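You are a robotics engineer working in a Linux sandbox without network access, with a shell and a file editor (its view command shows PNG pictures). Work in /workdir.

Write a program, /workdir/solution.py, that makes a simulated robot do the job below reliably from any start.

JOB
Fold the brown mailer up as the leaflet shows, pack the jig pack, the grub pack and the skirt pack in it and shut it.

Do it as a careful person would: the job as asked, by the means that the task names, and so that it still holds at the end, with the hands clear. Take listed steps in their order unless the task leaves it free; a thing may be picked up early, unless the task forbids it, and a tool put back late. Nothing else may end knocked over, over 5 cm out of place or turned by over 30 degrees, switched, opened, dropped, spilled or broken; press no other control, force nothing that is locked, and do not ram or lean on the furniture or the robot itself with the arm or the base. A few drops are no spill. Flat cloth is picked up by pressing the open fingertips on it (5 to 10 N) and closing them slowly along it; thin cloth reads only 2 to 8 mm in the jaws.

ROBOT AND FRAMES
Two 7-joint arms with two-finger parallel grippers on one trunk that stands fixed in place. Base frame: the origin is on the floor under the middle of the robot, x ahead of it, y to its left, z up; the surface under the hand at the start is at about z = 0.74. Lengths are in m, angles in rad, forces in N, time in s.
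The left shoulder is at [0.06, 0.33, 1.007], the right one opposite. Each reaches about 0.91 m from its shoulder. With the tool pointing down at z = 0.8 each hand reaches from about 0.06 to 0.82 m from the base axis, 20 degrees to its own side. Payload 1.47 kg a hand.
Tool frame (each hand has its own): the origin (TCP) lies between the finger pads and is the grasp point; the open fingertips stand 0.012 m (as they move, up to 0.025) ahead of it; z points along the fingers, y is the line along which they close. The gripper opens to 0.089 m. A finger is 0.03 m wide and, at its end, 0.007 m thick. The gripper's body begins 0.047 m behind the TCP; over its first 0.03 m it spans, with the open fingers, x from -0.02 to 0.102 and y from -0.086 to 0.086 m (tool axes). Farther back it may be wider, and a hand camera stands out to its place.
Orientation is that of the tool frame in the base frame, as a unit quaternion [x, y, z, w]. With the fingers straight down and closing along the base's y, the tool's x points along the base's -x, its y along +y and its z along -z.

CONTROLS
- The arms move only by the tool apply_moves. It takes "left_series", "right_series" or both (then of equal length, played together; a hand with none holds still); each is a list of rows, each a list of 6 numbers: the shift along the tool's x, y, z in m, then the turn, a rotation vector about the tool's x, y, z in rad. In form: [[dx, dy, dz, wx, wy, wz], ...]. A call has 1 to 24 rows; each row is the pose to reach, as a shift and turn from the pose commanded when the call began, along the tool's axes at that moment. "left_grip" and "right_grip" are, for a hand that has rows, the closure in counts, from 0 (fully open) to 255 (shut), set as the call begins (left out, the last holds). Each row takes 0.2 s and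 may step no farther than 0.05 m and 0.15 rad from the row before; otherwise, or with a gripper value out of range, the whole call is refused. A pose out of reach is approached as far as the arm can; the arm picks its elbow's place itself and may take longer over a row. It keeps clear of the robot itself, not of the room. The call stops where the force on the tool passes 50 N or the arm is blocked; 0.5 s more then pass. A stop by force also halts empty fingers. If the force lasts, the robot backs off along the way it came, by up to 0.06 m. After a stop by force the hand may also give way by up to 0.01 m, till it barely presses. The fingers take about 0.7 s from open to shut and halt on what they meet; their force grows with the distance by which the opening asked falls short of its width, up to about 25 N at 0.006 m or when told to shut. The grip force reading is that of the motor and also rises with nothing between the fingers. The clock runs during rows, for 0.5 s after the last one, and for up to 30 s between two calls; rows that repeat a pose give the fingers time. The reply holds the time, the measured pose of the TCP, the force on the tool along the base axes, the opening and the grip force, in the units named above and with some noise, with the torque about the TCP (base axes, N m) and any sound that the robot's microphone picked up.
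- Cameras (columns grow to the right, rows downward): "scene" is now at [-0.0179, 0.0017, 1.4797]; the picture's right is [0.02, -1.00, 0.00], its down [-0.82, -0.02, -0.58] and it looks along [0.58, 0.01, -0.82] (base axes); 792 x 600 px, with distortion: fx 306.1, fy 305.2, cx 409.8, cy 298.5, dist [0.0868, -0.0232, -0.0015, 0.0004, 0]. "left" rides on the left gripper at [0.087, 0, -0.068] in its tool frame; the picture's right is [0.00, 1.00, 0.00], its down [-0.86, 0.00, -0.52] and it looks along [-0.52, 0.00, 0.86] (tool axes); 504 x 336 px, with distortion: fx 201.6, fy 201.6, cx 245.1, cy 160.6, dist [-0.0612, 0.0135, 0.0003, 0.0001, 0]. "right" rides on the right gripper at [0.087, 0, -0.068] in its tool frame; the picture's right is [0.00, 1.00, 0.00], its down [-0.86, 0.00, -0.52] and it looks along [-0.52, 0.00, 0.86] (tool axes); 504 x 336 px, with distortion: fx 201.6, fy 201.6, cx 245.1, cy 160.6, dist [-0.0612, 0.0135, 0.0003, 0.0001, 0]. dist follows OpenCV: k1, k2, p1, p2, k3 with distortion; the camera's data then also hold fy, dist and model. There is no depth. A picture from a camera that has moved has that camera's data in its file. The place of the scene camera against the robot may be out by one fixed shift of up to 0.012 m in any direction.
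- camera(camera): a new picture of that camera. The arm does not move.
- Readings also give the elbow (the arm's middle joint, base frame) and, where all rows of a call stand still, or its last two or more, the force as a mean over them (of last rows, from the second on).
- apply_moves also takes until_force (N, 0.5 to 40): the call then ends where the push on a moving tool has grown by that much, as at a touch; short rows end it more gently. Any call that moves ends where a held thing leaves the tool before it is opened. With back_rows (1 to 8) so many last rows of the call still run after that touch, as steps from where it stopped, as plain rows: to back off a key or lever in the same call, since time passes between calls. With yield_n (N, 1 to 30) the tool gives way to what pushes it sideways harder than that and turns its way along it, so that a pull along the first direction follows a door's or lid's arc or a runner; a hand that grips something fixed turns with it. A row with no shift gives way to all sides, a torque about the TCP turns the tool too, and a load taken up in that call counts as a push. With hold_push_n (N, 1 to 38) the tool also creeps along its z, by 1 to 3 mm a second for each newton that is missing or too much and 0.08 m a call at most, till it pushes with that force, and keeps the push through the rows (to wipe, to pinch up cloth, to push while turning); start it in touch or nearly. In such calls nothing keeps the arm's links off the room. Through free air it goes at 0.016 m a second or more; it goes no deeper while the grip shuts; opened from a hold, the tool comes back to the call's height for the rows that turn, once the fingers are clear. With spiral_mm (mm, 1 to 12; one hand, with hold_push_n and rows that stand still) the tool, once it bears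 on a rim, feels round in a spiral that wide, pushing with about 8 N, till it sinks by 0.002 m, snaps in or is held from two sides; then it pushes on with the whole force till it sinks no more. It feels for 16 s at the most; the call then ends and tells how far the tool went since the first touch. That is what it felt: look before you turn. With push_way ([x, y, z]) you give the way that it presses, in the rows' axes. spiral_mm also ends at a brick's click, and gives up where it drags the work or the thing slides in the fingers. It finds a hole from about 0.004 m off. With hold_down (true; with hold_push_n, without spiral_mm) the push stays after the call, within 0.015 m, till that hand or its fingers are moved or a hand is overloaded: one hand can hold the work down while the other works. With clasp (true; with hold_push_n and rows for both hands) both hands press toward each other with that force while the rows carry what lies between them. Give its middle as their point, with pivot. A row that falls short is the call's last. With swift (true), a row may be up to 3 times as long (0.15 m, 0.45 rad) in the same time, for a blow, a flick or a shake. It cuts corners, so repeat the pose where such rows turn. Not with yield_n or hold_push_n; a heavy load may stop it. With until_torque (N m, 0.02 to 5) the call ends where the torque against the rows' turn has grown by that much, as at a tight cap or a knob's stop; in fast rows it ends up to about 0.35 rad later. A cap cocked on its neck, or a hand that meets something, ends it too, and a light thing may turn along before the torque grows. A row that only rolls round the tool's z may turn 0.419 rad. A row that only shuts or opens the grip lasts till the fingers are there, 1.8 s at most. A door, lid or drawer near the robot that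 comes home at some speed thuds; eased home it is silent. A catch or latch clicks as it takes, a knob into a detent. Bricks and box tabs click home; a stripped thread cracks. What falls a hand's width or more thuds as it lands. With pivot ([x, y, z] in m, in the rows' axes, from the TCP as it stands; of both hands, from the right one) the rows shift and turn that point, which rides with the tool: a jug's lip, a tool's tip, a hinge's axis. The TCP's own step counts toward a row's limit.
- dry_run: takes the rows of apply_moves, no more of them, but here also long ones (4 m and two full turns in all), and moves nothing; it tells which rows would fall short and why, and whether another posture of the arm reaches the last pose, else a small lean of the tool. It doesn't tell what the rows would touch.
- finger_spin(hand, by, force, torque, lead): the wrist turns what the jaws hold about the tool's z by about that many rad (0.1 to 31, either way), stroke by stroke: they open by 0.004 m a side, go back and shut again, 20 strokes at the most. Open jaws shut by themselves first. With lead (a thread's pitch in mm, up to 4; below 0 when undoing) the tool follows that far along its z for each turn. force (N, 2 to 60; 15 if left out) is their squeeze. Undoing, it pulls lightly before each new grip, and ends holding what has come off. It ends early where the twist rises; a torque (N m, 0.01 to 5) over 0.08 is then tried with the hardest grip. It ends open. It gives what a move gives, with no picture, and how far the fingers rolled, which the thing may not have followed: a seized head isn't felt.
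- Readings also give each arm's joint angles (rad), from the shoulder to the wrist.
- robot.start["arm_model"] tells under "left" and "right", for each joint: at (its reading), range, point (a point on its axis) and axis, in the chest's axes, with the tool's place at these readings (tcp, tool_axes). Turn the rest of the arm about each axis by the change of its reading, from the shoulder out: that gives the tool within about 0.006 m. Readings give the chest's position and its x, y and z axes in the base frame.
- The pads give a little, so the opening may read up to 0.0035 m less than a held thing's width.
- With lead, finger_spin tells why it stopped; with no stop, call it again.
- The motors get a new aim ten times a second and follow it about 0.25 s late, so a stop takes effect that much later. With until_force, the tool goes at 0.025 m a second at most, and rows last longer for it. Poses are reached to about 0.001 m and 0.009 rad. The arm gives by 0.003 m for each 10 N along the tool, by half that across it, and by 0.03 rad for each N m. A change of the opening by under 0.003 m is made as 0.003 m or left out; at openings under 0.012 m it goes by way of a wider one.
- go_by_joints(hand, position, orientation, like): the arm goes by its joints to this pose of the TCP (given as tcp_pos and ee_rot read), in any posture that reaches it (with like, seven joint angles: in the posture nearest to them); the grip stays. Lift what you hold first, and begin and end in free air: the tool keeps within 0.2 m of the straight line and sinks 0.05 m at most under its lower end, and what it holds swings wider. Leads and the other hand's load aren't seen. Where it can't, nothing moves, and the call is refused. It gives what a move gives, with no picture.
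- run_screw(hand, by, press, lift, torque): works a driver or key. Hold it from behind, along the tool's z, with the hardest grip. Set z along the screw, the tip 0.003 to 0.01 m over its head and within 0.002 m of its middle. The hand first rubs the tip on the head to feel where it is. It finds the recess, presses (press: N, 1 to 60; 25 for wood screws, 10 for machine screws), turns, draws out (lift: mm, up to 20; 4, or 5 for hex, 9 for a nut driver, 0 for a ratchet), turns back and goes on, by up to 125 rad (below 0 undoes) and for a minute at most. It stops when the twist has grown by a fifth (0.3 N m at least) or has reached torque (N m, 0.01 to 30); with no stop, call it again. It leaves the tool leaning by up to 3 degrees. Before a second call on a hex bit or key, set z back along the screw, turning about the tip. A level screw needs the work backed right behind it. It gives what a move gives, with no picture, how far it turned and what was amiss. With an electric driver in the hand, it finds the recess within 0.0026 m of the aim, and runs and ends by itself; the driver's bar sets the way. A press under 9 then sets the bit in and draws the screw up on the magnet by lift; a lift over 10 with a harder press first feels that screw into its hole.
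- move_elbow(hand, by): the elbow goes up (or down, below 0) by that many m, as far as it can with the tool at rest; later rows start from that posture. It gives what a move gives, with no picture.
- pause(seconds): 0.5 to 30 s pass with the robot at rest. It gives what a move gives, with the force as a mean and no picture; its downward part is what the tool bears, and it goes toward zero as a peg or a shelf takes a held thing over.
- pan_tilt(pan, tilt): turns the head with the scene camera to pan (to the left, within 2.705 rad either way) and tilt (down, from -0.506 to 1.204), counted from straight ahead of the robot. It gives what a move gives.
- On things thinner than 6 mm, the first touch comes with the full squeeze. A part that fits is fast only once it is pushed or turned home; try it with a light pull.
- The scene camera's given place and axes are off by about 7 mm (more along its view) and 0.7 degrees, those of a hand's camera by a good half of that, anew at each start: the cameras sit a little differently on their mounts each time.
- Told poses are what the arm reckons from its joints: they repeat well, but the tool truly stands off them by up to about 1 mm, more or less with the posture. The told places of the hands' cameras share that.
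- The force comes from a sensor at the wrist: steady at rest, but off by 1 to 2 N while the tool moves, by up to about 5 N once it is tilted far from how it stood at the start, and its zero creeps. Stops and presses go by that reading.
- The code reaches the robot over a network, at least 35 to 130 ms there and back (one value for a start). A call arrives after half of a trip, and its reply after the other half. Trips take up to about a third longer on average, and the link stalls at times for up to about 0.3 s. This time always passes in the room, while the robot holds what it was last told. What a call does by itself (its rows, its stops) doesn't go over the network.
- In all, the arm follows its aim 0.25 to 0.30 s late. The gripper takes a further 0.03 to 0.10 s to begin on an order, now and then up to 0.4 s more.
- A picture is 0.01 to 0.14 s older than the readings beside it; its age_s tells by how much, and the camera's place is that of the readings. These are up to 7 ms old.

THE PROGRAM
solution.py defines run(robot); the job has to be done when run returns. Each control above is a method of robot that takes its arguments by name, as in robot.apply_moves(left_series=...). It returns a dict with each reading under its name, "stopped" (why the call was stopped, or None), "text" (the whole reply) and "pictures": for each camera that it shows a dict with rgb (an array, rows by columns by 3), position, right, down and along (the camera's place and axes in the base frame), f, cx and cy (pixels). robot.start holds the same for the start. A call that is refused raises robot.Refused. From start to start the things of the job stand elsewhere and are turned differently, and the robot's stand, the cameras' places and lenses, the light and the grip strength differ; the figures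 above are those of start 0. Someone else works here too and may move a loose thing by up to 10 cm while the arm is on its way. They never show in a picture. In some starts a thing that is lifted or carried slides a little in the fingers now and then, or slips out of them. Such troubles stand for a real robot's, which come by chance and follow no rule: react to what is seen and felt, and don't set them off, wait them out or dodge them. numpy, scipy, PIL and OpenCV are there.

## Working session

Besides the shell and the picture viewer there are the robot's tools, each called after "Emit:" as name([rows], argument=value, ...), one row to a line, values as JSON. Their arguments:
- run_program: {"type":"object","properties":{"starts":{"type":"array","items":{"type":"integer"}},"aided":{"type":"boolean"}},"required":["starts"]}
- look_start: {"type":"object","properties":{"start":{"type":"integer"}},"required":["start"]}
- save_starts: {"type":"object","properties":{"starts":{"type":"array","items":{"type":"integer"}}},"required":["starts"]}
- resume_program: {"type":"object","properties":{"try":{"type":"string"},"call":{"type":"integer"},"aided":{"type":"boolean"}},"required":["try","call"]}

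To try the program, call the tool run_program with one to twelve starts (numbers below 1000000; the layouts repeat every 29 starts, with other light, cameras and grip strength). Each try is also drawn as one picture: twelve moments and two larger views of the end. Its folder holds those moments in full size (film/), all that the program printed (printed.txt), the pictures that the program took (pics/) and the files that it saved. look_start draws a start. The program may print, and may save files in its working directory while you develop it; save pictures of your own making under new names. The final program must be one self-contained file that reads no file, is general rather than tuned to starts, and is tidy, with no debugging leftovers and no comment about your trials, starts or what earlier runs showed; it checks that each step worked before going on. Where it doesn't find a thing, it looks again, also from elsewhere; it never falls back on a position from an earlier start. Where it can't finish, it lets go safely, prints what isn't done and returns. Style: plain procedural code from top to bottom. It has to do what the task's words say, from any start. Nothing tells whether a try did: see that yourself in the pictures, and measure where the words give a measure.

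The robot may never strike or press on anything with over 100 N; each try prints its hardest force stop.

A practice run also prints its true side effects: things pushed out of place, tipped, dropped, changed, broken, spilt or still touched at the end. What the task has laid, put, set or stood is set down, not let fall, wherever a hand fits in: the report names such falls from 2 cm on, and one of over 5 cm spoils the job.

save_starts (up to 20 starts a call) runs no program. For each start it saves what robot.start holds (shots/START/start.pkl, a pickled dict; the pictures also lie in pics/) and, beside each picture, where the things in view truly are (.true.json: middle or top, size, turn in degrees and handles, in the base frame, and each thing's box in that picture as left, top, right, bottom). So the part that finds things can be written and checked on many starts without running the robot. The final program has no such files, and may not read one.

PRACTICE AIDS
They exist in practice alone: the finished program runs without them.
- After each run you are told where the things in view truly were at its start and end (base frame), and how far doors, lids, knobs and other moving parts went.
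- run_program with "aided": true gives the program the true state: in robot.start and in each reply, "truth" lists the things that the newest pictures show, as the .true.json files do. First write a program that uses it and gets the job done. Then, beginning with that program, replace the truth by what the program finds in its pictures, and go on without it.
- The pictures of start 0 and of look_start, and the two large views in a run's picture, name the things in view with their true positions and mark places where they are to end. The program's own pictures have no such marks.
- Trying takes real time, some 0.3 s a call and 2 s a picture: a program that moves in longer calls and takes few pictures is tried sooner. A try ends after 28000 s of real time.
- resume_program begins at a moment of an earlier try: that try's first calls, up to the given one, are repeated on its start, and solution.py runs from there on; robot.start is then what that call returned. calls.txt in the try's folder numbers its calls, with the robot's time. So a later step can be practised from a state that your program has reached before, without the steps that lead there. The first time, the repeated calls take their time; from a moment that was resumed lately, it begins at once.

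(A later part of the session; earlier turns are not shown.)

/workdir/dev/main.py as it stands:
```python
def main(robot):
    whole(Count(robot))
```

```bash
cd /workdir/dev; ls -la; wc -l *.py; cat build.sh; cat motion.py
```

```text
total 4424
drwxr-xr-x 2 agent agent    4096 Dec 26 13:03 .
drwxr-xr-x 8 agent agent    4096 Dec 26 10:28 ..
-rw-r--r-- 1 agent agent  929049 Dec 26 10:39 a.png
-rwxr-xr-x 1 agent agent     307 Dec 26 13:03 build.sh
-rw-r--r-- 1 agent agent    1005 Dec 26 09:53 exp.py
-rw-r--r-- 1 agent agent    4147 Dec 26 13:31 h.py
-rw-r--r-- 1 agent agent    3675 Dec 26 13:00 h_old.py
-rw-r--r-- 1 agent agent     860 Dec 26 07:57 kin.py
-rw-r--r-- 1 agent agent    6983 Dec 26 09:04 lib0.py
-rw-r--r-- 1 agent agent  245035 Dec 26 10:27 m0.png
-rw-r--r-- 1 agent agent 3158489 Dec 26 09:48 m1.png
-rw-r--r-- 1 agent agent      41 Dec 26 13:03 main.py
-rw-r--r-- 1 agent agent    7131 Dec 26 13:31 motion.py
-rw-r--r-- 1 agent agent    6837 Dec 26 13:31 real.py
-rw-r--r-- 1 agent agent    6408 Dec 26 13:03 real_old.py
-rw-r--r-- 1 agent agent     503 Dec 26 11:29 sheet.py
-rw-r--r-- 1 agent agent   20436 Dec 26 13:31 sim.py
-rw-r--r-- 1 agent agent   29857 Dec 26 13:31 stages.py
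-rw-r--r-- 1 agent agent    9257 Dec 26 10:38 stages_old.py
-rw-r--r-- 1 agent agent   21285 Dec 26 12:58 stages_v2.py
-rw-r--r-- 1 agent agent    1378 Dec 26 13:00 start.py
-rw-r--r-- 1 agent agent    1387 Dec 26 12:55 vh.py
-rw-r--r-- 1 agent agent     846 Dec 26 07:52 vis.py
-rw-r--r-- 1 agent agent   15695 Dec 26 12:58 vision.py
    21 exp.py
    69 h.py
    68 h_old.py
    17 kin.py
   118 lib0.py
     2 main.py
   208 motion.py
    82 real.py
    84 real_old.py
     7 sheet.py
   246 sim.py
   715 stages.py
   213 stages_old.py
   481 stages_v2.py
    34 start.py
    17 vh.py
    16 vis.py
   285 vision.py
  2683 total
#!/bin/bash
# build.sh [run call]
cd /workdir/dev; (cat motion.py; echo; echo; cat vision.py; echo; echo; cat stages.py start.py real.py main.py
if [ -n "$1" ]; then echo "RESUME=($2,$(grep "^$2 " ../runs/$1/state.txt | tail -1 | cut -d' ' -f2-))"; fi) > ../solution.py; python -m py_compile ../solution.py
import re

import cv2
import numpy as np
from scipy.spatial.transform import Rotation as Rot

UP = np.array([0.0, 0.0, 1.0])
HAND = {1: 'left', -1: 'right'}
WIDTHS = [0, .0024, .0056, .0095, .0156, .0257, .0367, .0467, .0576, .0677, .0789, .0888]
COUNTS = [255, 250, 240, 230, 210, 180, 150, 120, 90, 60, 30, 0]

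W = {}


class Setback(Exception):
    """A step did not go as planned."""


def unit(v):
    v = np.asarray(v, float)
    return v / np.linalg.norm(v)


def sin(deg):
    return np.sin(np.radians(deg))


def cos(deg):
    return np.cos(np.radians(deg))


def turn(axis, deg):
    return Rot.from_rotvec(unit(axis) * np.radians(deg)).as_matrix()


def rotvec(R):
    return Rot.from_matrix(R).as_rotvec()


def frame(z, x):
    z = unit(z)
    x = unit(np.asarray(x, float) - z * np.dot(x, z))
    return np.column_stack([x, np.cross(z, x), z])


def tip_length(width):
    """How far the fingertips stand ahead of the TCP at this opening."""
    return np.sqrt(0.055 ** 2 - (width / 2 - 0.009) ** 2) - 0.0299


def measured(s):
    r = W['reply']
    return np.array(r[HAND[s] + '_tcp_pos']), Rot.from_quat(r[HAND[s] + '_ee_rot']).as_matrix()


def force(s):
    r = W['reply']
    return np.array(r.get(HAND[s] + '_mean force', r[HAND[s] + '_ft_force']))


def opening(s):
    return W['reply'][HAND[s] + '_width']


def arm_pose(s, q):
    arm = W['arms'][HAND[s]]
    R, t, points, axes = np.eye(3), np.zeros(3), [], []
    for axis, point, angle in zip(arm['axis'], np.array(arm['point']), q - arm['at']):
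        points.append(R @ point + t + W['chest'])
        axes.append(R @ unit(axis))
        step = turn(axis, np.degrees(angle))
        t, R = t + R @ (point - step @ point), R @ step
    return R @ arm['tcp'] + t + W['chest'], R @ np.array(arm['tool_axes']).T, np.array(points), np.array(axes)


def solve(s, pose, q, free=(0, 1, 3, 4, 5, 6)):
    """Joint angles near q that reach a pose, and by how much they miss it."""
    for _ in range(100):
        at, axes_at, points, axes = arm_pose(s, q)
        error = np.r_[pose[0] - at, 0.3 * rotvec(pose[1] @ axes_at.T)]
        if np.linalg.norm(error) < 3e-4:
            break
        J = np.vstack([np.cross(axes, at - points).T, 0.3 * axes.T])[:, free]
        dq = J.T @ np.linalg.solve(J @ J.T + 1e-4 * np.eye(6), error)
        q[list(free)] += dq * min(1, 0.3 / np.abs(dq).max())
    return q, np.linalg.norm(error)


def posture(s, pose):
    """Joint angles for a pose, with the elbow up but not out beyond the right shoulder, where a wall may be."""
    arm, options = W['arms'][HAND[s]], []
    wrist = pose[0] - 0.247 * pose[1][:, 2] - W['chest'] - arm['point'][0]
    for twist in (0, 0.35, -0.35, 0.7, -0.7, 1.1, -1.1):
        q = np.array([-s * np.arctan2(wrist[1], wrist[0]) - twist, 0.4 - 0.7 * (twist > 0), twist, 1.7, 0, 1.0, 0])
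        left_over = arm_pose(s, q)[1].T @ pose[1]
        q[6] = -s * np.arctan2(left_over[1, 0], left_over[0, 0])
        q, miss = solve(s, pose, q)
        q = (q + np.pi) % (2 * np.pi) - np.pi
        margin = ((q - np.array(arm['range']).T) * [[1], [-1]]).min() - 0.2
        options.append((10 * max(miss - 0.001, 0) + max(-0.315 - arm_pose(s, q)[2][3, 1], 0) + 0.1 * max(-margin, 0), len(options), q))
        if options[-1][0] == 0:
            break
    return min(options)[2]


def take(reply, hands):
    """Keep a reply; returns the row at which something slid out of the fingers, if it did."""
    W['reply'] = reply
    W['heard'] = W.get('heard', '') + str(reply.get('heard', ''))
    why = reply['stopped'] or next((f'{key}: {reply[key]}' for key in reply if 'out of reach' in key), None)
    if why is None:
        return None
    for s in hands:
        W['aim'][s] = measured(s)
    if 'held thing left' not in why:
        raise Setback(why)
    return int(re.search(r'row (\d+)', why).group(1))


def split(s, R):
    """An orientation as a tilt from straight down and a heading that keeps the wrist off its stop."""
    axis = np.cross(-UP, R[:, 2])
    tilt = axis * np.arccos(np.clip(-R[2, 2], -1, 1)) / max(np.linalg.norm(axis), 1e-9)
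    x = Rot.from_rotvec(-tilt).apply(R[:, 0])
    stop = np.radians(165 if s == 1 else 225)
    return np.r_[tilt, stop - (stop - np.arctan2(x[1], x[0])) % (2 * np.pi)]


def joined(parts):
    return Rot.from_rotvec(parts[:3]).as_matrix() @ frame(-UP, (np.cos(parts[3]), np.sin(parts[3]), 0))


def rows_through(s, poses, step):
    rows, (p0, R0) = [], W['aim'][s]
    for p, R in poses:
        a, b = split(s, R0), split(s, R)
        n = int(max(1, np.ceil(np.linalg.norm(p - p0) / step)))
        while True:
            Rs = [joined(a + (b - a) * k / n) for k in range(n + 1)]
            if all(np.linalg.norm(rotvec(A.T @ B)) < 0.145 for A, B in zip(Rs, Rs[1:])):
                break
            n += 1
        rows += [(p0 + (p - p0) * k / n, Rs[k]) for k in range(1, n + 1)]
        p0, R0 = p, R
    return rows


def move_both(paths, step=0.045, rest=0, widths={}):
    rows = {s: rows_through(s, poses, step) for s, poses in paths.items()}
    n = max(map(len, rows.values())) + rest
    rows = {s: r + r[-1:] * (n - len(r)) for s, r in rows.items()}
    for i in range(0, n, 24):
        call = {}
        for s in rows:
            p0, R0 = W['aim'][s]
            call[HAND[s] + '_series'] = [np.r_[R0.T @ (p - p0), rotvec(R0.T @ R)].tolist() for p, R in rows[s][i:i + 24]]
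            W['aim'][s] = rows[s][i:i + 24][-1]
            if widths.get(s) is not None:
                call[HAND[s] + '_grip'] = int(round(np.interp(widths[s], WIDTHS, COUNTS)))
        row = take(W['robot'].apply_moves(**call), rows)
        if row:
            return move_both({s: r[i + row - 1:] for s, r in rows.items()}, step, 0, widths)


def move(s, *poses, step=0.045, rest=0, width=None):
    move_both({s: poses}, step, rest, {s: width})


def shifted(pose, by):
    return pose[0] + by, pose[1]


def shift(s, by, **how):
    move(s, shifted(W['aim'][s], by), **how)


def swing(s, pose):
    W['aim'][s] = pose
    take(W['robot'].go_by_joints(hand=HAND[s], position=pose[0].tolist(),
                                 orientation=Rot.from_matrix(pose[1]).as_quat().tolist(), like=posture(s, pose).tolist()), [s])


def wait(seconds):
    take(W['robot'].pause(seconds=seconds), [])


def way(s, v):
    """A direction given in the mailer's axes, mirrored for the side s, in the base frame."""
    return turn(UP, W['box'][2]) @ (np.array([1, s, 1]) * v)


def spot(s, p):
    return np.array([W['box'][0], W['box'][1], W['table']]) + way(s, p)


def at(s, p, z, x, width=0.0, pad=None, corner=0.0):
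    """Tool pose that has its fingertip at p, all in the mailer's frame mirrored for the side s."""
    R = frame(way(s, z), way(s, x))
    tcp = spot(s, p) - tip_length(width) * R[:, 2] - corner * R[:, 0]
    if pad is not None:
        tcp -= width / 2 * R[:, 1] * np.sign(R[:, 1] @ way(s, pad))
    return tcp, R


def tip_in_box(s, width=0.0, corner=0.0):
    p, R = measured(s)
    tip = p + tip_length(width) * R[:, 2] + corner * R[:, 0]
    return np.array([1, s, 1]) * (turn(UP, -W['box'][2]) @ (tip - spot(s, np.zeros(3))))
```

```bash
cd /workdir/dev; cat stages.py
```

```text
DOWN = (0, 0, -1)
FRONT_HINGE = np.array([-0.0665, 0, 0.0015])
BACK_HINGE = np.array([0.0665, 0, 0.0015])


def lookout(s, heading=None):
    heading = heading or 73 * s
    x = np.array([cos(heading), sin(heading), 0])
    return np.array([0.48 - 0.06 * (heading > 90), 0.17 + 0.22 * s, W['table'] + 0.32]), frame(-UP - 0.2 * x, x)


def stand_back():
    paths = {}
    for s in HAND:
        rise = max(0, W['table'] + 0.25 - W['aim'][s][0][2])
        paths[s] = [shifted(W['aim'][s], rise * UP), lookout(s)]
    move_both(paths, widths={s: 0.088 for s in HAND if s == 1 or not W['carrying']})
    for s in HAND:
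        swing(s, lookout(s))


def back_off():
    """Loosen the fingers, unless they carry a pack, and draw each low hand back along them."""
    for s in HAND:
        p, R = measured(s)
        if p[2] < W['table'] + 0.28:
            loosen = 0.0015 < opening(s) < 0.05 and not (s == -1 and W['carrying'])
            move(s, (p, R), rest=2, width=opening(s) + 0.015 if loosen else None)
            W['aim'][s] = measured(s)
            shift(s, -0.07 * R[:, 2], step=0.02)


def inspect(doubtful=()):
    stand_back()
    try:
        look(doubtful)
    except Setback:
        for s in HAND:
            swing(s, lookout(s, 135))
        look([name for name in PANELS if name not in W['fixed']])
        stand_back()


def survey():
    """Find the flat blank and the table's edge, and gauge the cameras' mounts on the blank."""
    for heading in (135, 110, 150):
        for s in HAND:
            swing(s, lookout(s, heading))
        views = snapshots(('left', 'right'))
        for s in HAND:
            swing(s, lookout(s))
        views += snapshots()
        W['mounts'] = {name: np.zeros(6) for name in W['mounts']}
        W['box'], _, miss = fit(views, search_blank(views), {}, {}, tuple(W['mounts']), (14, 12, 8, 5, 3, 3, 3))
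        W['edge'] = table_edge([view for view in views if view['name'] != 'scene'])
        seen()
        if W['edge'] and np.median(np.abs(miss)) < 0.5 and all(well_seen([view], W['box'], {}, fit([view], W['box'], {}, {}, (), (3,))[2]) for view in views):
            return
    raise Setback('the blank or the edge of the table was not found')


def bear_down(hands, push, zero):
    """Lower these hands until each presses on the table with this force."""
    for _ in range(8):
        missing = {s: push * UP - (force(s) - zero[s]) for s in hands}
        note('hold', *[force(s) - zero[s] for s in hands])
        if all(m[2] < 0.2 * push for m in missing.values()):
            return
        paths = {}
        for s, m in missing.items():
            inward = unit(np.array([0.06, 0.33 * s, 0]) - W['aim'][s][0] * [1, 1, 0])
            ahead = m[2] * (0.0002 * inward - 0.00065 * UP) - 0.0003 * m * [1, 1, 0]
            paths[s] = [shifted(W['aim'][s], ahead * min(1, 0.007 / np.linalg.norm(ahead)))]
        move_both(paths, step=0.004, rest=2)
    raise Setback('the mailer could not be pressed down')


def touching(s, u, v, z, x):
    """Pose in which the shut fingers just touch the flat card."""
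    pose = at(s, (u, v, 0.003), z, x)
    return shifted(pose, UP * (0.015 * abs(pose[1][2, 0]) + 0.006 * abs(pose[1][2, 1])))


def press_on(poses, push, height=0.16):
    move_both({s: [shifted(p, height * UP)] for s, p in poses.items()}, widths={s: 0 for s in poses})
    check_unmoved()
    move_both({s: [shifted(p, 0.03 * UP), shifted(p, 0.004 * UP)] for s, p in poses.items()}, rest=2)
    zero = {s: force(s) for s in poses}
    move_both({s: [p, shifted(p, -0.0004 * push * UP)] for s, p in poses.items()}, step=0.003, rest=2)
    bear_down(poses, push, zero)


def hold(s, u, v, z, x, push=14.0):
    W['held'] = touching(s, u, v, z, x)
    press_on({s: W['held']}, push)


def let_go(s, rise=0.16):
    pose = W['held']
    move(s, pose, shifted(pose, 0.004 * UP), step=0.01)
    move(s, shifted(pose, rise * UP))


def from_shoulder(s, p):
    return np.hypot(p[0] - 0.06, p[1] - 0.33 * s)


def leading(s, goal):
    """1 if this side of the blank has to go toward the front to reach the goal, else -1."""
    start = W['box']
    before, ahead = spot(s, (0, 0.175, 0)), way(s, (1, 0, 0))
    W['box'] = goal
    travel = (spot(s, (0, 0.175, 0)) - before) @ (ahead + way(s, (1, 0, 0)))
    W['box'] = start
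    return 1 if travel < 0 else -1


def slide_to(goal):
    """Push the flat blank with a fingertip in a corner between side flap and ear on either side."""
    def fingertip(s, clear=0.0):
        p = np.array([ends[s] * (0.068 + clear), 0.177 + clear, 0])
        tilt = np.interp(from_shoulder(s, spot(s, p)), [0.2, 0.32, 0.6, 0.74], [-20, 0, 0, 26])
        pose = at(s, p, (sin(tilt), 0, -cos(tilt)), (1, 0, 0), corner=-0.015 * ends[s])
        return shifted(pose, UP * 0.03 * max(0, -ends[s] * sin(tilt)))

    start = W['box'].copy()
    ends = {s: leading(s, goal) for s in HAND}
    press_on({s: fingertip(s, 0.009) for s in ends}, 1.5, 0.1)
    sink = {s: (measured(s)[0] - fingertip(s, 0.009)[0] + 0.0008) * UP for s in ends}
    note('touch', sink)
    move_both({s: [shifted(fingertip(s, 0.009), sink[s])] for s in ends})
    paths = {s: [] for s in ends}
    for k in np.linspace(0, 1, 9):
        W['box'] = start + k * (goal - start)
        for s in ends:
            paths[s].append(shifted(fingertip(s), sink[s]))
    move_both(paths, step=0.012, rest=2)
    note('slid', force(1), force(-1), ends)
    move_both({s: [shifted(fingertip(s, 0.004), 0.004 * UP), shifted(fingertip(s, 0.004), 0.14 * UP)] for s in ends})


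def bring_to_edge():
    goal = np.array([W['edge'] + np.interp(W['edge'], [0.25, 0.39], [0.109, 0.101]), 0.19, 0])
    for _ in range(6):
        if np.all(np.abs(W['box'] - goal) < [0.006, 0.02, 4]):
            return
        direct = all(leading(s, goal) == 1 for s in HAND)
        slide_to(goal if direct else goal + (0.06, 0, 0))
        inspect()
    raise Setback('the blank could not be slid to the table edge')


def overbend(s, push, hinge, zero, corner=0.015, goal=145):
    extra = 0.0
    for _ in range(6):
        p = tip_in_box(s, corner=corner)
        angle = np.degrees(np.arctan2(p[2] - 0.0033, (p[0] - hinge) * np.sign(hinge)))
        felt = np.linalg.norm(force(s) - zero)
        note('overbend', round(angle, 1), force(s) - zero)
        if angle > goal - 2 or felt > 12:
            break
        extra += min(0.005, 0.0012 * (goal - angle))
        move(s, shifted(push(138), -extra * UP), step=0.003, rest=2)
    wait(4)
    note('held')


def front_wall(s=-1):
    def push(a, r=0.060):
        lean = np.interp(a, [45, 90, 135], [np.interp(W['box'][0], [0.355, 0.4], [26, 38]), 25, 3])
        radial, out = np.array([-cos(a), 0, sin(a)]), np.array([-sin(a), 0, -cos(a)])
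        back = np.array([-sin(lean), 0, cos(lean)])
        p = 0.0735 * radial - np.interp(a, [0, 25], [0.024, 0.0735 - r]) * back if a < 90 - lean else r * radial
        return at(s, FRONT_HINGE + p + 0.0015 * out + (0, 0.07, 0), -back + (0, -0.12, 0), (1, 0, 0), corner=0.015)

    bring_to_edge()
    hold(-s, 0.016, 0.0, (0, -0.5, -0.87), (1, 0, 0), 15)
    before = at(s, (-0.149, 0.07, -0.02), (0.1, -0.12, -1), (1, 0, 0), corner=0.015)
    move(s, shifted(before, 0.15 * UP), width=0)
    move(s, before, shifted(push(0), way(s, (-0.003, 0, -0.003))), step=0.03, rest=2)
    zero = force(s)
    move(s, shifted(push(12), way(s, (-0.001, 0, 0))), push(25), step=0.008, rest=2)
    note('front 25', force(s) - zero)
    move(s, *[push(a) for a in range(34, 139, 8)], rest=2)
    overbend(s, push, -0.0665, zero)
    move(s, *[push(a) for a in range(138, 70, -16)], shifted(push(70), 0.1 * UP))
    note('front wall')
    let_go(-s)


def tipped(s, pose, point, axis, angle):
    """A pose turned about a line that is given in the mailer's frame."""
    about, step = spot(s, np.array(point)), turn(way(s, axis), angle)
    return about + step @ (pose[0] - about), step @ pose[1]


def grip_front(s):
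    upright = at(s, (-0.0665, 0.04, 0.044), (0, -sin(38), -cos(38)), (0, -1, 0))
    pose = tipped(s, upright, FRONT_HINGE, (0, -s, 0), np.clip(94 - W['folds']['front'], 0, 12))
    move(s, shifted(pose, 0.14 * UP), width=0.05)
    check_unmoved()
    move(s, shifted(pose, 0.05 * UP), pose, rest=2)
    zero = force(s)
    move(s, pose, width=0, rest=3)
    note('gripped', force(s) - zero, opening(s))
    check_grip(s)
    move(s, upright, rest=2)
    bear_down([s], 3.0, {s: zero})


def check_grip(s):
    if not 0.0013 < opening(s) < 0.008:
        raise Setback('the card is not between the fingers')


def release_front(s):
    shift(s, 0.0015 * UP)
    shift(s, 0, width=0.05, rest=2)
    shift(s, 0.14 * UP)


def work_place(y, yaw=0):
    return np.array([np.clip(0.46, W['edge'] + 0.104, W['edge'] + 0.184), y, yaw])


def carry_to(s, goal):
    """Take the mailer by its front wall, draw it to the goal and keep hold of it there."""
    grip_front(s)
    p, R = W['aim'][s]
    start, centre, path = W['box'], spot(s, np.zeros(3)), []
    for k in np.linspace(0, 1, 7):
        W['box'], step = start + k * (goal - start), turn(UP, k * (goal[2] - start[2]))
        path.append((spot(s, 0.004 * UP) + step @ (p - centre), step @ R))
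    move(s, *path, shifted(path[-1], -0.004 * UP), step=0.02)
    note('carried', force(s), opening(s))
    check_grip(s)
    W['folds']['front'] = 90
    look()
    if np.any(np.abs(W['box'] - goal) > (0.012, 0.02, 4)):
        raise Setback('the mailer has slipped in the fingers')


def rolled(s, angle, foot):
    """Pose in which the hand on the front wall tips the mailer onto its own side, about a line foot from the middle."""
    return tipped(s, W['aim'][s], (0, foot, 0), (-s, 0, 0), angle)


def behind(a, r, v, gap):
    return BACK_HINGE + turn((0, -1, 0), a) @ (r, v, -gap)


def hook(s, a, out=0.0):
    """Shut fingers under the side edge of the tuck flap, with the back wall raised by a."""
    z = unit((np.interp(a, [15, 60, 105], [-0.05, 0.05, -0.1]), -0.82, -0.57))
    p = behind(a, 0.236, 0.0925 + out, np.interp(a, [20, 70], [0.0, 0.007])) + 0.025 * z
    p[2] = max(p[2], 0.028)
    return at(s, p, z, (0, -1, 0), corner=np.interp(a, [20, 80], [0.015, 0.0]))


def raise_back(s=1):
    """Tip the blank, get a finger under the tuck flap and lift the back wall for the first time."""
    carry_to(-s, work_place(0.17, 20))
    level = W['aim'][-s]
    move(s, shifted(hook(s, 5, 0.04), 0.14 * UP), width=0)
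    move(s, hook(s, 5, 0.04))
    move(-s, rolled(-s, 12, 0.26), step=0.012, rest=2)
    note('tilted', force(-s))
    move(s, hook(s, 5), hook(s, 11), rest=2)
    move(-s, level, step=0.008, rest=2)
    note('level', force(s), force(-s))
    release_front(-s)
    hold(-s, 0.0, 0.05, (0.15, -0.5, -0.85), (0, 1, 0), 15)
    note('holding', force(s))
    move(s, *[hook(s, a) for a in np.linspace(20, 95, 11)], step=0.025, rest=4)
    note('back up', force(s), force(-s))
    move(s, *[hook(s, a) for a in range(87, 20, -9)], hook(s, 24, 0.06))
    note('back released')
    let_go(-s)


def crease_back(s=1):
    def press(a, r=0.06):
        z = (np.interp(a, [105, 135], [-0.5, -0.05]), np.interp(a, [110, 130], [-0.6, -0.2]), -1)
        return at(s, behind(a, r, 0.065, 0.007), z, (0, -1, 0))

    if np.any(np.abs(W['box'] - work_place(0.17, 18)) > (0.025, 0.03, 8)):
        carry_to(-s, work_place(0.17, 20))
        release_front(-s)
        inspect()
    start = W['folds']['back'] - 9
    hold(-s, 0.0, 0.235, (0, -0.4, -0.92), (0, 1, 0))
    move(s, shifted(hook(s, start, 0.1), 0.06 * UP), width=0)
    move(s, hook(s, start, 0.06), hook(s, start), rest=2)
    zero = force(s)
    move(s, *[hook(s, a) for a in np.linspace(start, 105, 9)])
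    note('back 105', force(s) - zero)
    move(s, press(110, 0.23), press(112, 0.15), press(117, 0.12), press(123, 0.09), press(129), press(135), press(138), step=0.02, rest=2)
    overbend(s, press, 0.0665, zero, 0.0)
    move(s, press(135), press(120), press(105), *[shifted(press(105), way(s, by)) for by in ((0.06, 0.02, 0), (0.08, 0.16, 0.05))], step=0.02)
    note('back wall')
    let_go(-s)


def ears(s, peak=162):
    z, x = (0, -0.8, -0.6), (1, 0, 0)

    def finger(end, a, clear=0.0):
        """Fingertip against the outside of the ear at this end, when that is folded in by a."""
        along, normal = np.array([-end * sin(a), cos(a), 0]), np.array([end * cos(a), sin(a), 0])
        corner = (0.069 * end, 0.105, 0.024) + 0.046 * along + (0.0015 + 0.005 * sin(a) + clear) * normal
        return at(s, corner + (0.015 * end * np.clip(cos(a) * 3, -1, 1), 0, 0), z, x)

    carry_to(-s, work_place(0.22 - 0.03 * s))
    out = way(s, (0, 0.06, 0.02))
    move(s, shifted(finger(1, 0, 0.02), out + way(s, (0, 0.03, 0.1))), width=0)
    for end in (1, -1):
        start = finger(end, 0, 0.02)
        move(s, shifted(start, out), start, *[finger(end, a) for a in np.linspace(0, peak, 12)], rest=8)
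        note('ear in', force(s))
        move(s, *[finger(end, a) for a in (145, 125, 105, 85, 65)], shifted(finger(end, 65), out + way(s, (0, 0.02, 0))))
        note('ear')
    release_front(-s)


def pad(s, v, h, lean, tilt, width, finger):
    """Tip of the outer (1) or inner (-1) finger at v, h; leaning outward and tilted to the front."""
    x = np.array([cos(tilt), 0, sin(tilt)])
    z = np.array([sin(tilt) * cos(lean), -sin(lean), -cos(tilt) * cos(lean)])
    return at(s, (-0.003 - 0.016 * sin(lean), v, h), z, x, width, (0, finger, 0))


def side_up(s):
    def raising(a):
        lean, tilt = np.interp(a, [30, 90], [42, 8]), np.interp(a, [20, 70], [0, 28])
        v, h = 0.108 + 0.151 * cos(a) + 0.0015 * sin(a), 0.151 * sin(a)
        reach = np.interp(a, [12, 30], [0.022, 0.016])
        return pad(s, v - reach * sin(lean), max(h - reach * cos(lean), 0.009), lean, tilt, 0.06, 1)

    first = shifted(raising(8), way(s, (0, 0.075, 0)))
    move(s, shifted(first, 0.12 * UP), width=0.06)
    level = W['aim'][-s]
    move(-s, rolled(-s, 7, 0.1095 if HAND[-s] + ' wall' in W['fixed'] else 0.26), step=0.01)
    note('rolled', force(-s))
    move(s, shifted(raising(8), way(s, (0, 0.03, 0.06))), shifted(raising(8), way(s, (0, 0.03, 0))), raising(8), raising(14), rest=2)
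    note('under', force(s))
    move(-s, level, step=0.005, rest=2)
    note('level', force(s), force(-s))
    move(s, *[raising(a) for a in np.linspace(14, 90, 11)], rest=2)
    note('wall up', force(s))
    move(s, *[raising(a) for a in (80, 70, 60, 50)], shifted(raising(50), way(s, (0, 0.02, 0.04))))
    note('wall free', force(s))


def hold_lid(s):
    """Take the lid by its top corner and hold the back wall upright with it, so that the back ear lies low."""
    def corner(angle, back=0.0):
        z = np.array([0, -cos(30), -sin(30)])
        upright = at(s, np.array([0.0665, 0.062, 0.189]) - back * z, z, UP)
        return tipped(s, upright, BACK_HINGE, (0, -s, 0), angle - 90)

    angle = W['folds']['back']
    move(s, shifted(W['aim'][s], way(s, (0, 0.08, 0.04))), corner(angle, 0.12), width=0.088)
    check_unmoved()
    move(s, corner(angle), rest=1)
    zero = force(s)
    move(s, corner(angle), width=0, rest=4)
    note('lid gripped', force(s) - zero, opening(s))
    check_grip(s)
    move(s, *[corner(a) for a in np.linspace(angle, 91, 5)], step=0.01, rest=2)
    note('lid upright', force(s) - zero)
    bear_down([s], 2.5, {s: zero})
    W['folds']['back'] = 90
    look()


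def release_lid(s):
    shift(s, 0.001 * UP)
    shift(s, 0, width=0.05, rest=2)
    shift(s, -0.1 * W['aim'][s][1][:, 2])


def astride(s, h):
    """Fingers on either side of the rolled side wall, tilted so that the camera clears the lid."""
    return at(s, (-0.003, 0.1045, h), (sin(26), 0, -cos(26)), (1, 0, 0))


def side_roll(s):
    def inner(v, h, lean, width=0.07):
        return pad(s, v, h, lean, 26 + lean / 8, width, -1)

    def raising(a):
        return inner(0.108 + 0.12 * cos(a) + 0.012 * sin(a), 0.12 * sin(a) - 0.012 * cos(a), np.interp(a, [40, 90], [55, 45]))

    def rolling(top, lean, r=0.035):
        a = top + np.interp(top, [0, 20], [0, 15])
        v = 0.108 - 0.007 * sin(top) - r * sin(a) + 0.0015 * cos(a) + 0.004 * max(0, cos(a))
        return inner(v, 0.0745 + 0.007 * cos(top) + r * cos(a) + 0.005 * sin(a), lean)

    def nn(*a): note(*a, force(s), err(s), opening(s))

    W['heard'] = ''
    move(s, shifted(raising(36), way(s, (0, 0.035, 0.06))), width=0.07)
    move(s, shifted(raising(36), way(s, (0, 0.035, 0))), *[raising(a) for a in np.linspace(36, 90, 7)], rest=2)
    nn('wall up')
    move(s, rolling(0, 45), rolling(20, 58), rolling(40, 50), rolling(56, 42), rolling(75, 30), rolling(90, 22), step=0.008, rest=2)
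    nn('over')
    for a, lean, r in ((30, 12, 0.036), (45, 4, 0.038), (60, 0, 0.042), (68, 0, 0.054)):
        v, h = 0.101 - (r + 0.007) * cos(a) - 0.0015 * sin(a), 0.0745 - r * sin(a) + 0.005 * cos(a)
        w = (0.1105 - v) / cos(lean) + 0.002
        move(s, inner(v, h, lean, w), width=w, step=0.006, rest=2)
        nn('down', a)
    move(s, astride(s, 0.025), width=0, step=0.004, rest=3)
    nn('squeeze')
    for rise in (0.004, 0.008, 0.0, 0.008, 0.0, 0.008):
        if opening(s) < 0.012:
            break
        move(s, astride(s, 0.025 + rise), step=0.002, rest=3)
        nn('rise')
    if opening(s) > 0.014:
        raise Setback('the inner wall has not gone down')
    move(s, astride(s, 0.028), step=0.004)
    move(s, astride(s, 0.028), width=0.0105, rest=3)
    nn('closed')
    for h in np.arange(0.018, -0.006, -0.004):
        move(s, astride(s, h), step=0.004, rest=2)
        nn('press')
        if W['heard'].count('click') > 1 or force(s)[2] > 30:
            break
    move(s, astride(s, 0.025), step=0.004, rest=2)
    nn('unloaded')
    move(s, astride(s, 0.025), width=0.03, rest=2)
    nn('opened')
    move(s, shifted(astride(s, 0.13), way(s, (-0.04, 0, 0))))
    note('side')


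def side_wall(s):
    first = 'back' not in W['fixed']
    carry_to(-s, work_place(0.23, 28) if first else work_place(0.15))
    if W['folds'][HAND[s] + ' wall'] < 28:
        side_up(s)
        W['folds'][HAND[s] + ' wall'] = 39
    if first:
        move(s, shifted(W['aim'][s], 0.1 * UP), lookout(s), width=0.088)
        release_front(-s)
        hold_lid(-s)
    side_roll(s)
    if first:
        release_lid(-s)
    else:
        release_front(-s)


LID_HINGE = np.array([0.0665, 0, 0.074])


def on_lid(lid):
    """Axes of the lid when shut by this angle: away from its inner face, sideways, along it."""
    return turn((0, -1, 0), lid) @ np.diag([-1.0, 1, 1])


def both(pose_of):
    return {s: pose_of(s) for s in HAND}


def fold_wings(peak=96):
    def pinch(s, w, back=0.0):
        out = np.array([-sin(w), cos(w), 0])
        z = -sin(30) * out - cos(30) * UP
        return at(s, LID_HINGE + (0, 0.097, 0.089) + 0.037 * out - back * z, z, -out)

    move_both(both(lambda s: [pinch(s, 0, 0.14)]), widths={1: 0.06, -1: 0.06})
    check_unmoved()
    move_both(both(lambda s: [pinch(s, 0, 0.04), pinch(s, 0)]), rest=1)
    move_both(both(lambda s: [pinch(s, 0)]), rest=4, widths={1: 0, -1: 0})
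    note('wings gripped', opening(1), opening(-1), force(1), force(-1))
    move_both(both(lambda s: [pinch(s, w) for w in np.linspace(0, peak, 15)]), rest=5)
    note('wings in', force(1), force(-1))
    move_both(both(lambda s: [pinch(s, w) for w in np.linspace(peak, 52, 7)]))
    move_both(both(lambda s: [pinch(s, 52)]), rest=2, widths={1: 0.03, -1: 0.03})
    move_both(both(lambda s: [pinch(s, 52, 0.06), shifted(pinch(s, 52, 0.1), way(s, (0, 0.06, 0)))]))
    note('wings')


def fold_flap(s=1, peak=122):
    def pinch(a, back=0.0, sink=0.0):
        along = on_lid(a)[:, 2]
        z = -sin(38) * along - (0, cos(38), 0)
        return at(s, LID_HINGE + (0, 0.066, 0.130 - sink) + 0.04 * along - back * z, z, -along)

    move(s, pinch(0, 0.08), width=0.07)
    check_unmoved()
    move(s, pinch(0), rest=1)
    move(s, pinch(0), width=0, rest=4)
    note('flap gripped', opening(s), force(s))
    move(s, *[pinch(a, 0, 0.005) for a in np.linspace(0, peak, 15)], rest=5)
    note('flap in', force(s))
    move(s, *[pinch(a, 0, 0.002) for a in np.linspace(peak, 65, 7)], pinch(60))
    move(s, pinch(60), width=0.03, rest=2)
    move(s, pinch(60, 0.08), shifted(pinch(60, 0.1), 0.05 * UP))
    note('flap')


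def squeeze_flap(s=1):
    """Roll the flap down with one finger and squeeze it to the lid with the other behind that."""
    def front(a, width, r=0.045):
        inward, side, along = on_lid(a).T
        return at(s, LID_HINGE + (0, 0, 0.130) + r * along - 0.0015 * inward, DOWN, (0, -1, 0), width, (-1, 0, 0))

    move(s, shifted(front(50, 0.06), 0.06 * UP), width=0.06)
    check_unmoved()
    move(s, *[front(a, 0.06) for a in range(50, 131, 10)], step=0.01, rest=2)
    note('flap down', force(s))
    for a in (145, 160, 172):
        width = 0.045 * sin(a) + 0.004
        move(s, front(a, width), width=width, step=0.005, rest=2)
        note('flap squeezed', a, force(s), opening(s))
    move(s, front(180, 0.003, 0.04), width=0.003, rest=12)
    note('flap flat', force(s), opening(s))
    move(s, front(140, 0.04, 0.04), width=0.04, step=0.01, rest=2)
    move(s, front(110, 0.06), front(90, 0.06), shifted(front(90, 0.06), 0.05 * UP), width=0.06, step=0.015)
    note('flap free')


def wings_in(goal=58):
    def finger(s, lid, gap=0.0, sink=0.0):
        out, side, along = on_lid(lid).T
        z = -cos(25) * side - sin(25) * along
        return at(s, LID_HINGE + (0.092 - sink) * along + 0.007 * out + (0.1015 + gap) * side, z, -out)

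    move_both(both(lambda s: [shifted(finger(s, 0, 0.09), 0.05 * UP), finger(s, 0, 0.05)]), widths={1: 0, -1: 0}, rest=2)
    check_unmoved()
    zero = both(force)
    gap = -0.003
    move_both(both(lambda s: [finger(s, 0, gap)]), step=0.008, rest=2)
    for _ in range(5):
        push = np.mean([(force(s) - zero[s]) @ way(s, (0, 1, 0)) for s in zero])
        note('clasp', gap, force(1) - zero[1], force(-1) - zero[-1])
        if push > 10:
            break
        gap -= 0.00025 * (13 - push)
        move_both(both(lambda s: [finger(s, 0, gap)]), rest=2)
    for lids in ((0, 5, 10, 15, 20), (26, 32, 38), np.linspace(44, goal, 4)):
        move_both(both(lambda s: [finger(s, lid, gap, 0.003) for lid in lids]), step=0.008, rest=2)
        note('lid', lids[-1], force(1) - zero[1], force(-1) - zero[-1])
    move_both(both(lambda s: [finger(s, goal - 8, gap), finger(s, goal - 16, gap), finger(s, goal - 16, 0.01), finger(s, goal - 16, 0.06)]), step=0.01)
    note('wings inside')


def tuck_in(s=1):
    def guide(lid, flap, clear=0.0):
        inward, side, along = on_lid(lid + flap).T
        p = LID_HINGE + 0.13 * on_lid(lid)[:, 2] + np.interp(lid, [55, 76], [0.046, 0.016]) * along - (0.0015 + clear) * inward + 0.02 * side
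        return at(s, p, (np.interp(lid + flap, [90, 135, 180], [-0.15, 0.2, 0.5]), -0.5, -0.87), (1, 0, 0), corner=0.015)

    def presser(lid, clear=0.0):
        inward, side, along = on_lid(lid).T
        p = LID_HINGE + 0.05 * along - (0.001 + clear) * inward + 0.008 * side
        return at(-s, p, (np.interp(lid, [40, 90], [-0.2, 0.0]), -0.45, -0.89), (1, 0, 0), corner=-0.015)

    move_both({s: [shifted(guide(38, 55, 0.05), 0.03 * UP + way(s, (0, 0.08, 0))), guide(38, 55, 0.04)],
               -s: [shifted(presser(38, 0.03), 0.05 * UP + way(-s, (0, 0.08, 0))), presser(38, 0.03)]})
    check_unmoved()
    for part in (((38, 55), (42, 68), (46, 82)), ((49, 96), (51, 108), (53, 118)), ((58, 118), (62, 116)), ((66, 112), (71, 107)), ((76, 102),)):
        move_both({s: [guide(lid, flap) for lid, flap in part], -s: [presser(lid) for lid, flap in part]}, step=0.008, rest=2)
        note('tuck', part[-1], force(s), force(-s))
    move(s, shifted(guide(76, 102), way(s, (-0.03, 0, 0.008))), shifted(guide(76, 102), way(s, (-0.05, 0.1, 0.08))))
    note('guide away')
    for lid in (82, 88, 92, 95, 98):
        move(-s, presser(lid), step=0.006, rest=2)
        note('shut', lid, force(-s))
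    move(-s, presser(88), presser(80), shifted(presser(80), 0.12 * UP), step=0.02)
    note('shut')


def gripping(R, middle):
    """Tool pose for a pack with this middle and these axes (x along it, z down)."""
    tool = frame(R @ (-0.12, 0, 1), R[:, 0])
    return middle + R @ (0.008, 0, 0.001) - tip_length(0.046) * tool[:, 2], tool


def over_slot(v):
    """Poses on the way to a place on the mailer's floor, v left of its middle: beside, before, above and at it."""
    lean = 16 * np.sign(v)
    R = frame(way(1, (0, sin(lean), -cos(lean))), way(1, (-1, 0, 0)))
    down = gripping(R, spot(1, (0.008, v, 0.012 + 0.023 * abs(sin(lean)))))
    above = shifted(down, -0.11 * R[:, 2])
    beside = gripping(frame(DOWN, way(1, (-1, 1, 0))), spot(1, (0, -0.28, 0.16)))
    return beside, shifted(above, way(1, (-0.03, 0, 0.03))), above, down


def seek_pack(name):
    found = find_pack(W['views'], name)
    for x, y in ((0.42, -0.2), (0.55, -0.2), (0.42, 0.0), (0.42, 0.17)):
        if found is None:
            swing(-1, (np.array([x, y, W['table'] + 0.32]), frame(DOWN, (-1, 1, 0))))
            found = find_pack(snapshots(('scene', 'right')), name)
    if found is None:
        raise Setback(f'the {name} pack was not found')
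    return found


def pick_pack(name, s=-1):
    middle, yaw = seek_pack(name)
    for _ in range(4):
        bearing = np.degrees(np.arctan2(middle[1] + 0.33, middle[0] - 0.06))
        heading = bearing - 20 + (yaw - bearing + 20) % 180
        pose = gripping(frame(DOWN, (cos(heading), sin(heading), 0)), middle)
        hover = shifted(pose, 0.14 * UP)
        if np.linalg.norm(hover[0] - W['aim'][s][0]) < 0.02 and np.linalg.norm(rotvec(hover[1].T @ W['aim'][s][1])) < 0.2:
            break
        swing(s, hover)
        W['views'] = snapshots(('right',))
        middle, yaw = seek_pack(name)
        note('pack seen', middle, round(yaw, 1))
    else:
        raise Setback(f'the {name} pack does not stay in one place')
    move(s, hover, shifted(pose, 0.03 * UP), pose, rest=1, width=0.066)
    move(s, pose, width=0.04, rest=3)
    note('pack gripped', opening(s), force(s))
    W['carrying'] = pose
    check_pack()
    move(s, shifted(pose, 0.04 * UP), hover, step=0.03)


def check_pack(s=-1):
    if not 0.043 < opening(s) < 0.05:
        W['carrying'] = None
        raise Setback('no pack is between the fingers')


def put_pack(name, v, s=-1):
    """Pick a pack up across its width and lay it on the floor of the mailer, v left of the middle."""
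    if not W['carrying']:
        pick_pack(name)
    beside, before, above, down = over_slot(v)
    swing(s, beside)
    move(s, before, step=0.04)
    note('pack over', opening(s), force(s))
    check_pack()
    check_unmoved()
    near = shifted(down, 0.18 * (above[0] - down[0]))
    move(s, above, near, down, step=0.015, rest=2)
    note('pack down', opening(s), force(s))
    move(s, down, width=0.051, rest=2)
    W['carrying'] = None
    move(s, near, above, before, step=0.025)
    W['packs'][name] = find_pack(snapshots(('right',)), name)
    note('pack', W['packs'][name])
    move(s, beside)


def stowed(name):
    """Whether the pack lies flat on the mailer's floor, clear of where the wings and the tuck flap come down."""
    if not W['packs'].get(name):
        return False
    middle, yaw = W['packs'][name]
    u, v, _ = in_box(middle)
    along, across = abs(cos(yaw - W['box'][2])), abs(sin(yaw - W['box'][2]))
    return u - 0.0475 * along - 0.023 * across > -0.052 and u < 0.03 and abs(v) + 0.0475 * across + 0.023 * along < 0.093


def persist(what, step, outcome, done=None):
    """Repeat a step until a look confirms it; outcome gives folds as (angle expected, least that will do)."""
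    for _ in range(4):
        try:
            step()
            W['folds'].update({name: angles[0] for name, angles in outcome.items()})
            finished = True
        except (Setback, W['robot'].Refused) as trouble:
            print(f'Trying again to {what}: {trouble}')
            note('TROUBLE', trouble)
            finished = False
            back_off()
        inspect(list(outcome))
        if (finished or not done) and all(W['folds'][name] > angles[1] for name, angles in outcome.items()) and (not done or done()):
            note('DONE', what)
            return
        note('NOT DONE', what)
    raise Setback(f'could not {what}')


def fold_ears(s):
    persist(f'fold the {HAND[s]} ears in', lambda: ears(s), {HAND[s] + ' front ear': (91, 65), HAND[s] + ' back ear': (87, 65)})


def fold_side(s):
    side = HAND[s]
    persist(f'fold the {side} side wall', lambda: side_wall(s), {side + ' wall': (90, 80), side + ' top': (83, 60), side + ' inner': (97, 75)})
    firm = {'front': 90, 'back': 90, side + ' wall': 90, side + ' top': 83, side + ' inner': 97, side + ' front ear': 90, side + ' back ear': 90}
    W['folds'].update(firm)
    W['fixed'] += firm


def fold_up():
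    persist('fold the front wall', front_wall, {'front': (85, 72)})
    persist('raise the back wall', raise_back, {'back': (36, 24)})
    persist('fold the back wall', crease_back, {'back': (84, 70)})
    fold_ears(1)
    fold_ears(-1)
    fold_side(-1)
    fold_side(1)


def fill():
    for name, v in (('jig', 0.056), ('grub', -0.056), ('skirt', 0)):
        persist(f'pack the {name} pack', lambda: put_pack(name, v), {}, lambda: stowed(name))


def shut():
    persist('fold the wings of the lid', fold_wings, {'left wing': (50, 30), 'right wing': (50, 30)})
    persist('fold the tuck flap', fold_flap, {'flap': (54, 40)})
    persist('crease the tuck flap', squeeze_flap, {'flap': (100, 80)})
    persist('put the wings inside', wings_in, {'lid': (40, 28), 'left wing': (88, 72), 'right wing': (88, 72)})
    persist('shut the lid', tuck_in, {'lid': (90, 85), 'flap': (98, 80), 'left wing': (89, 80), 'right wing': (89, 80)})
```

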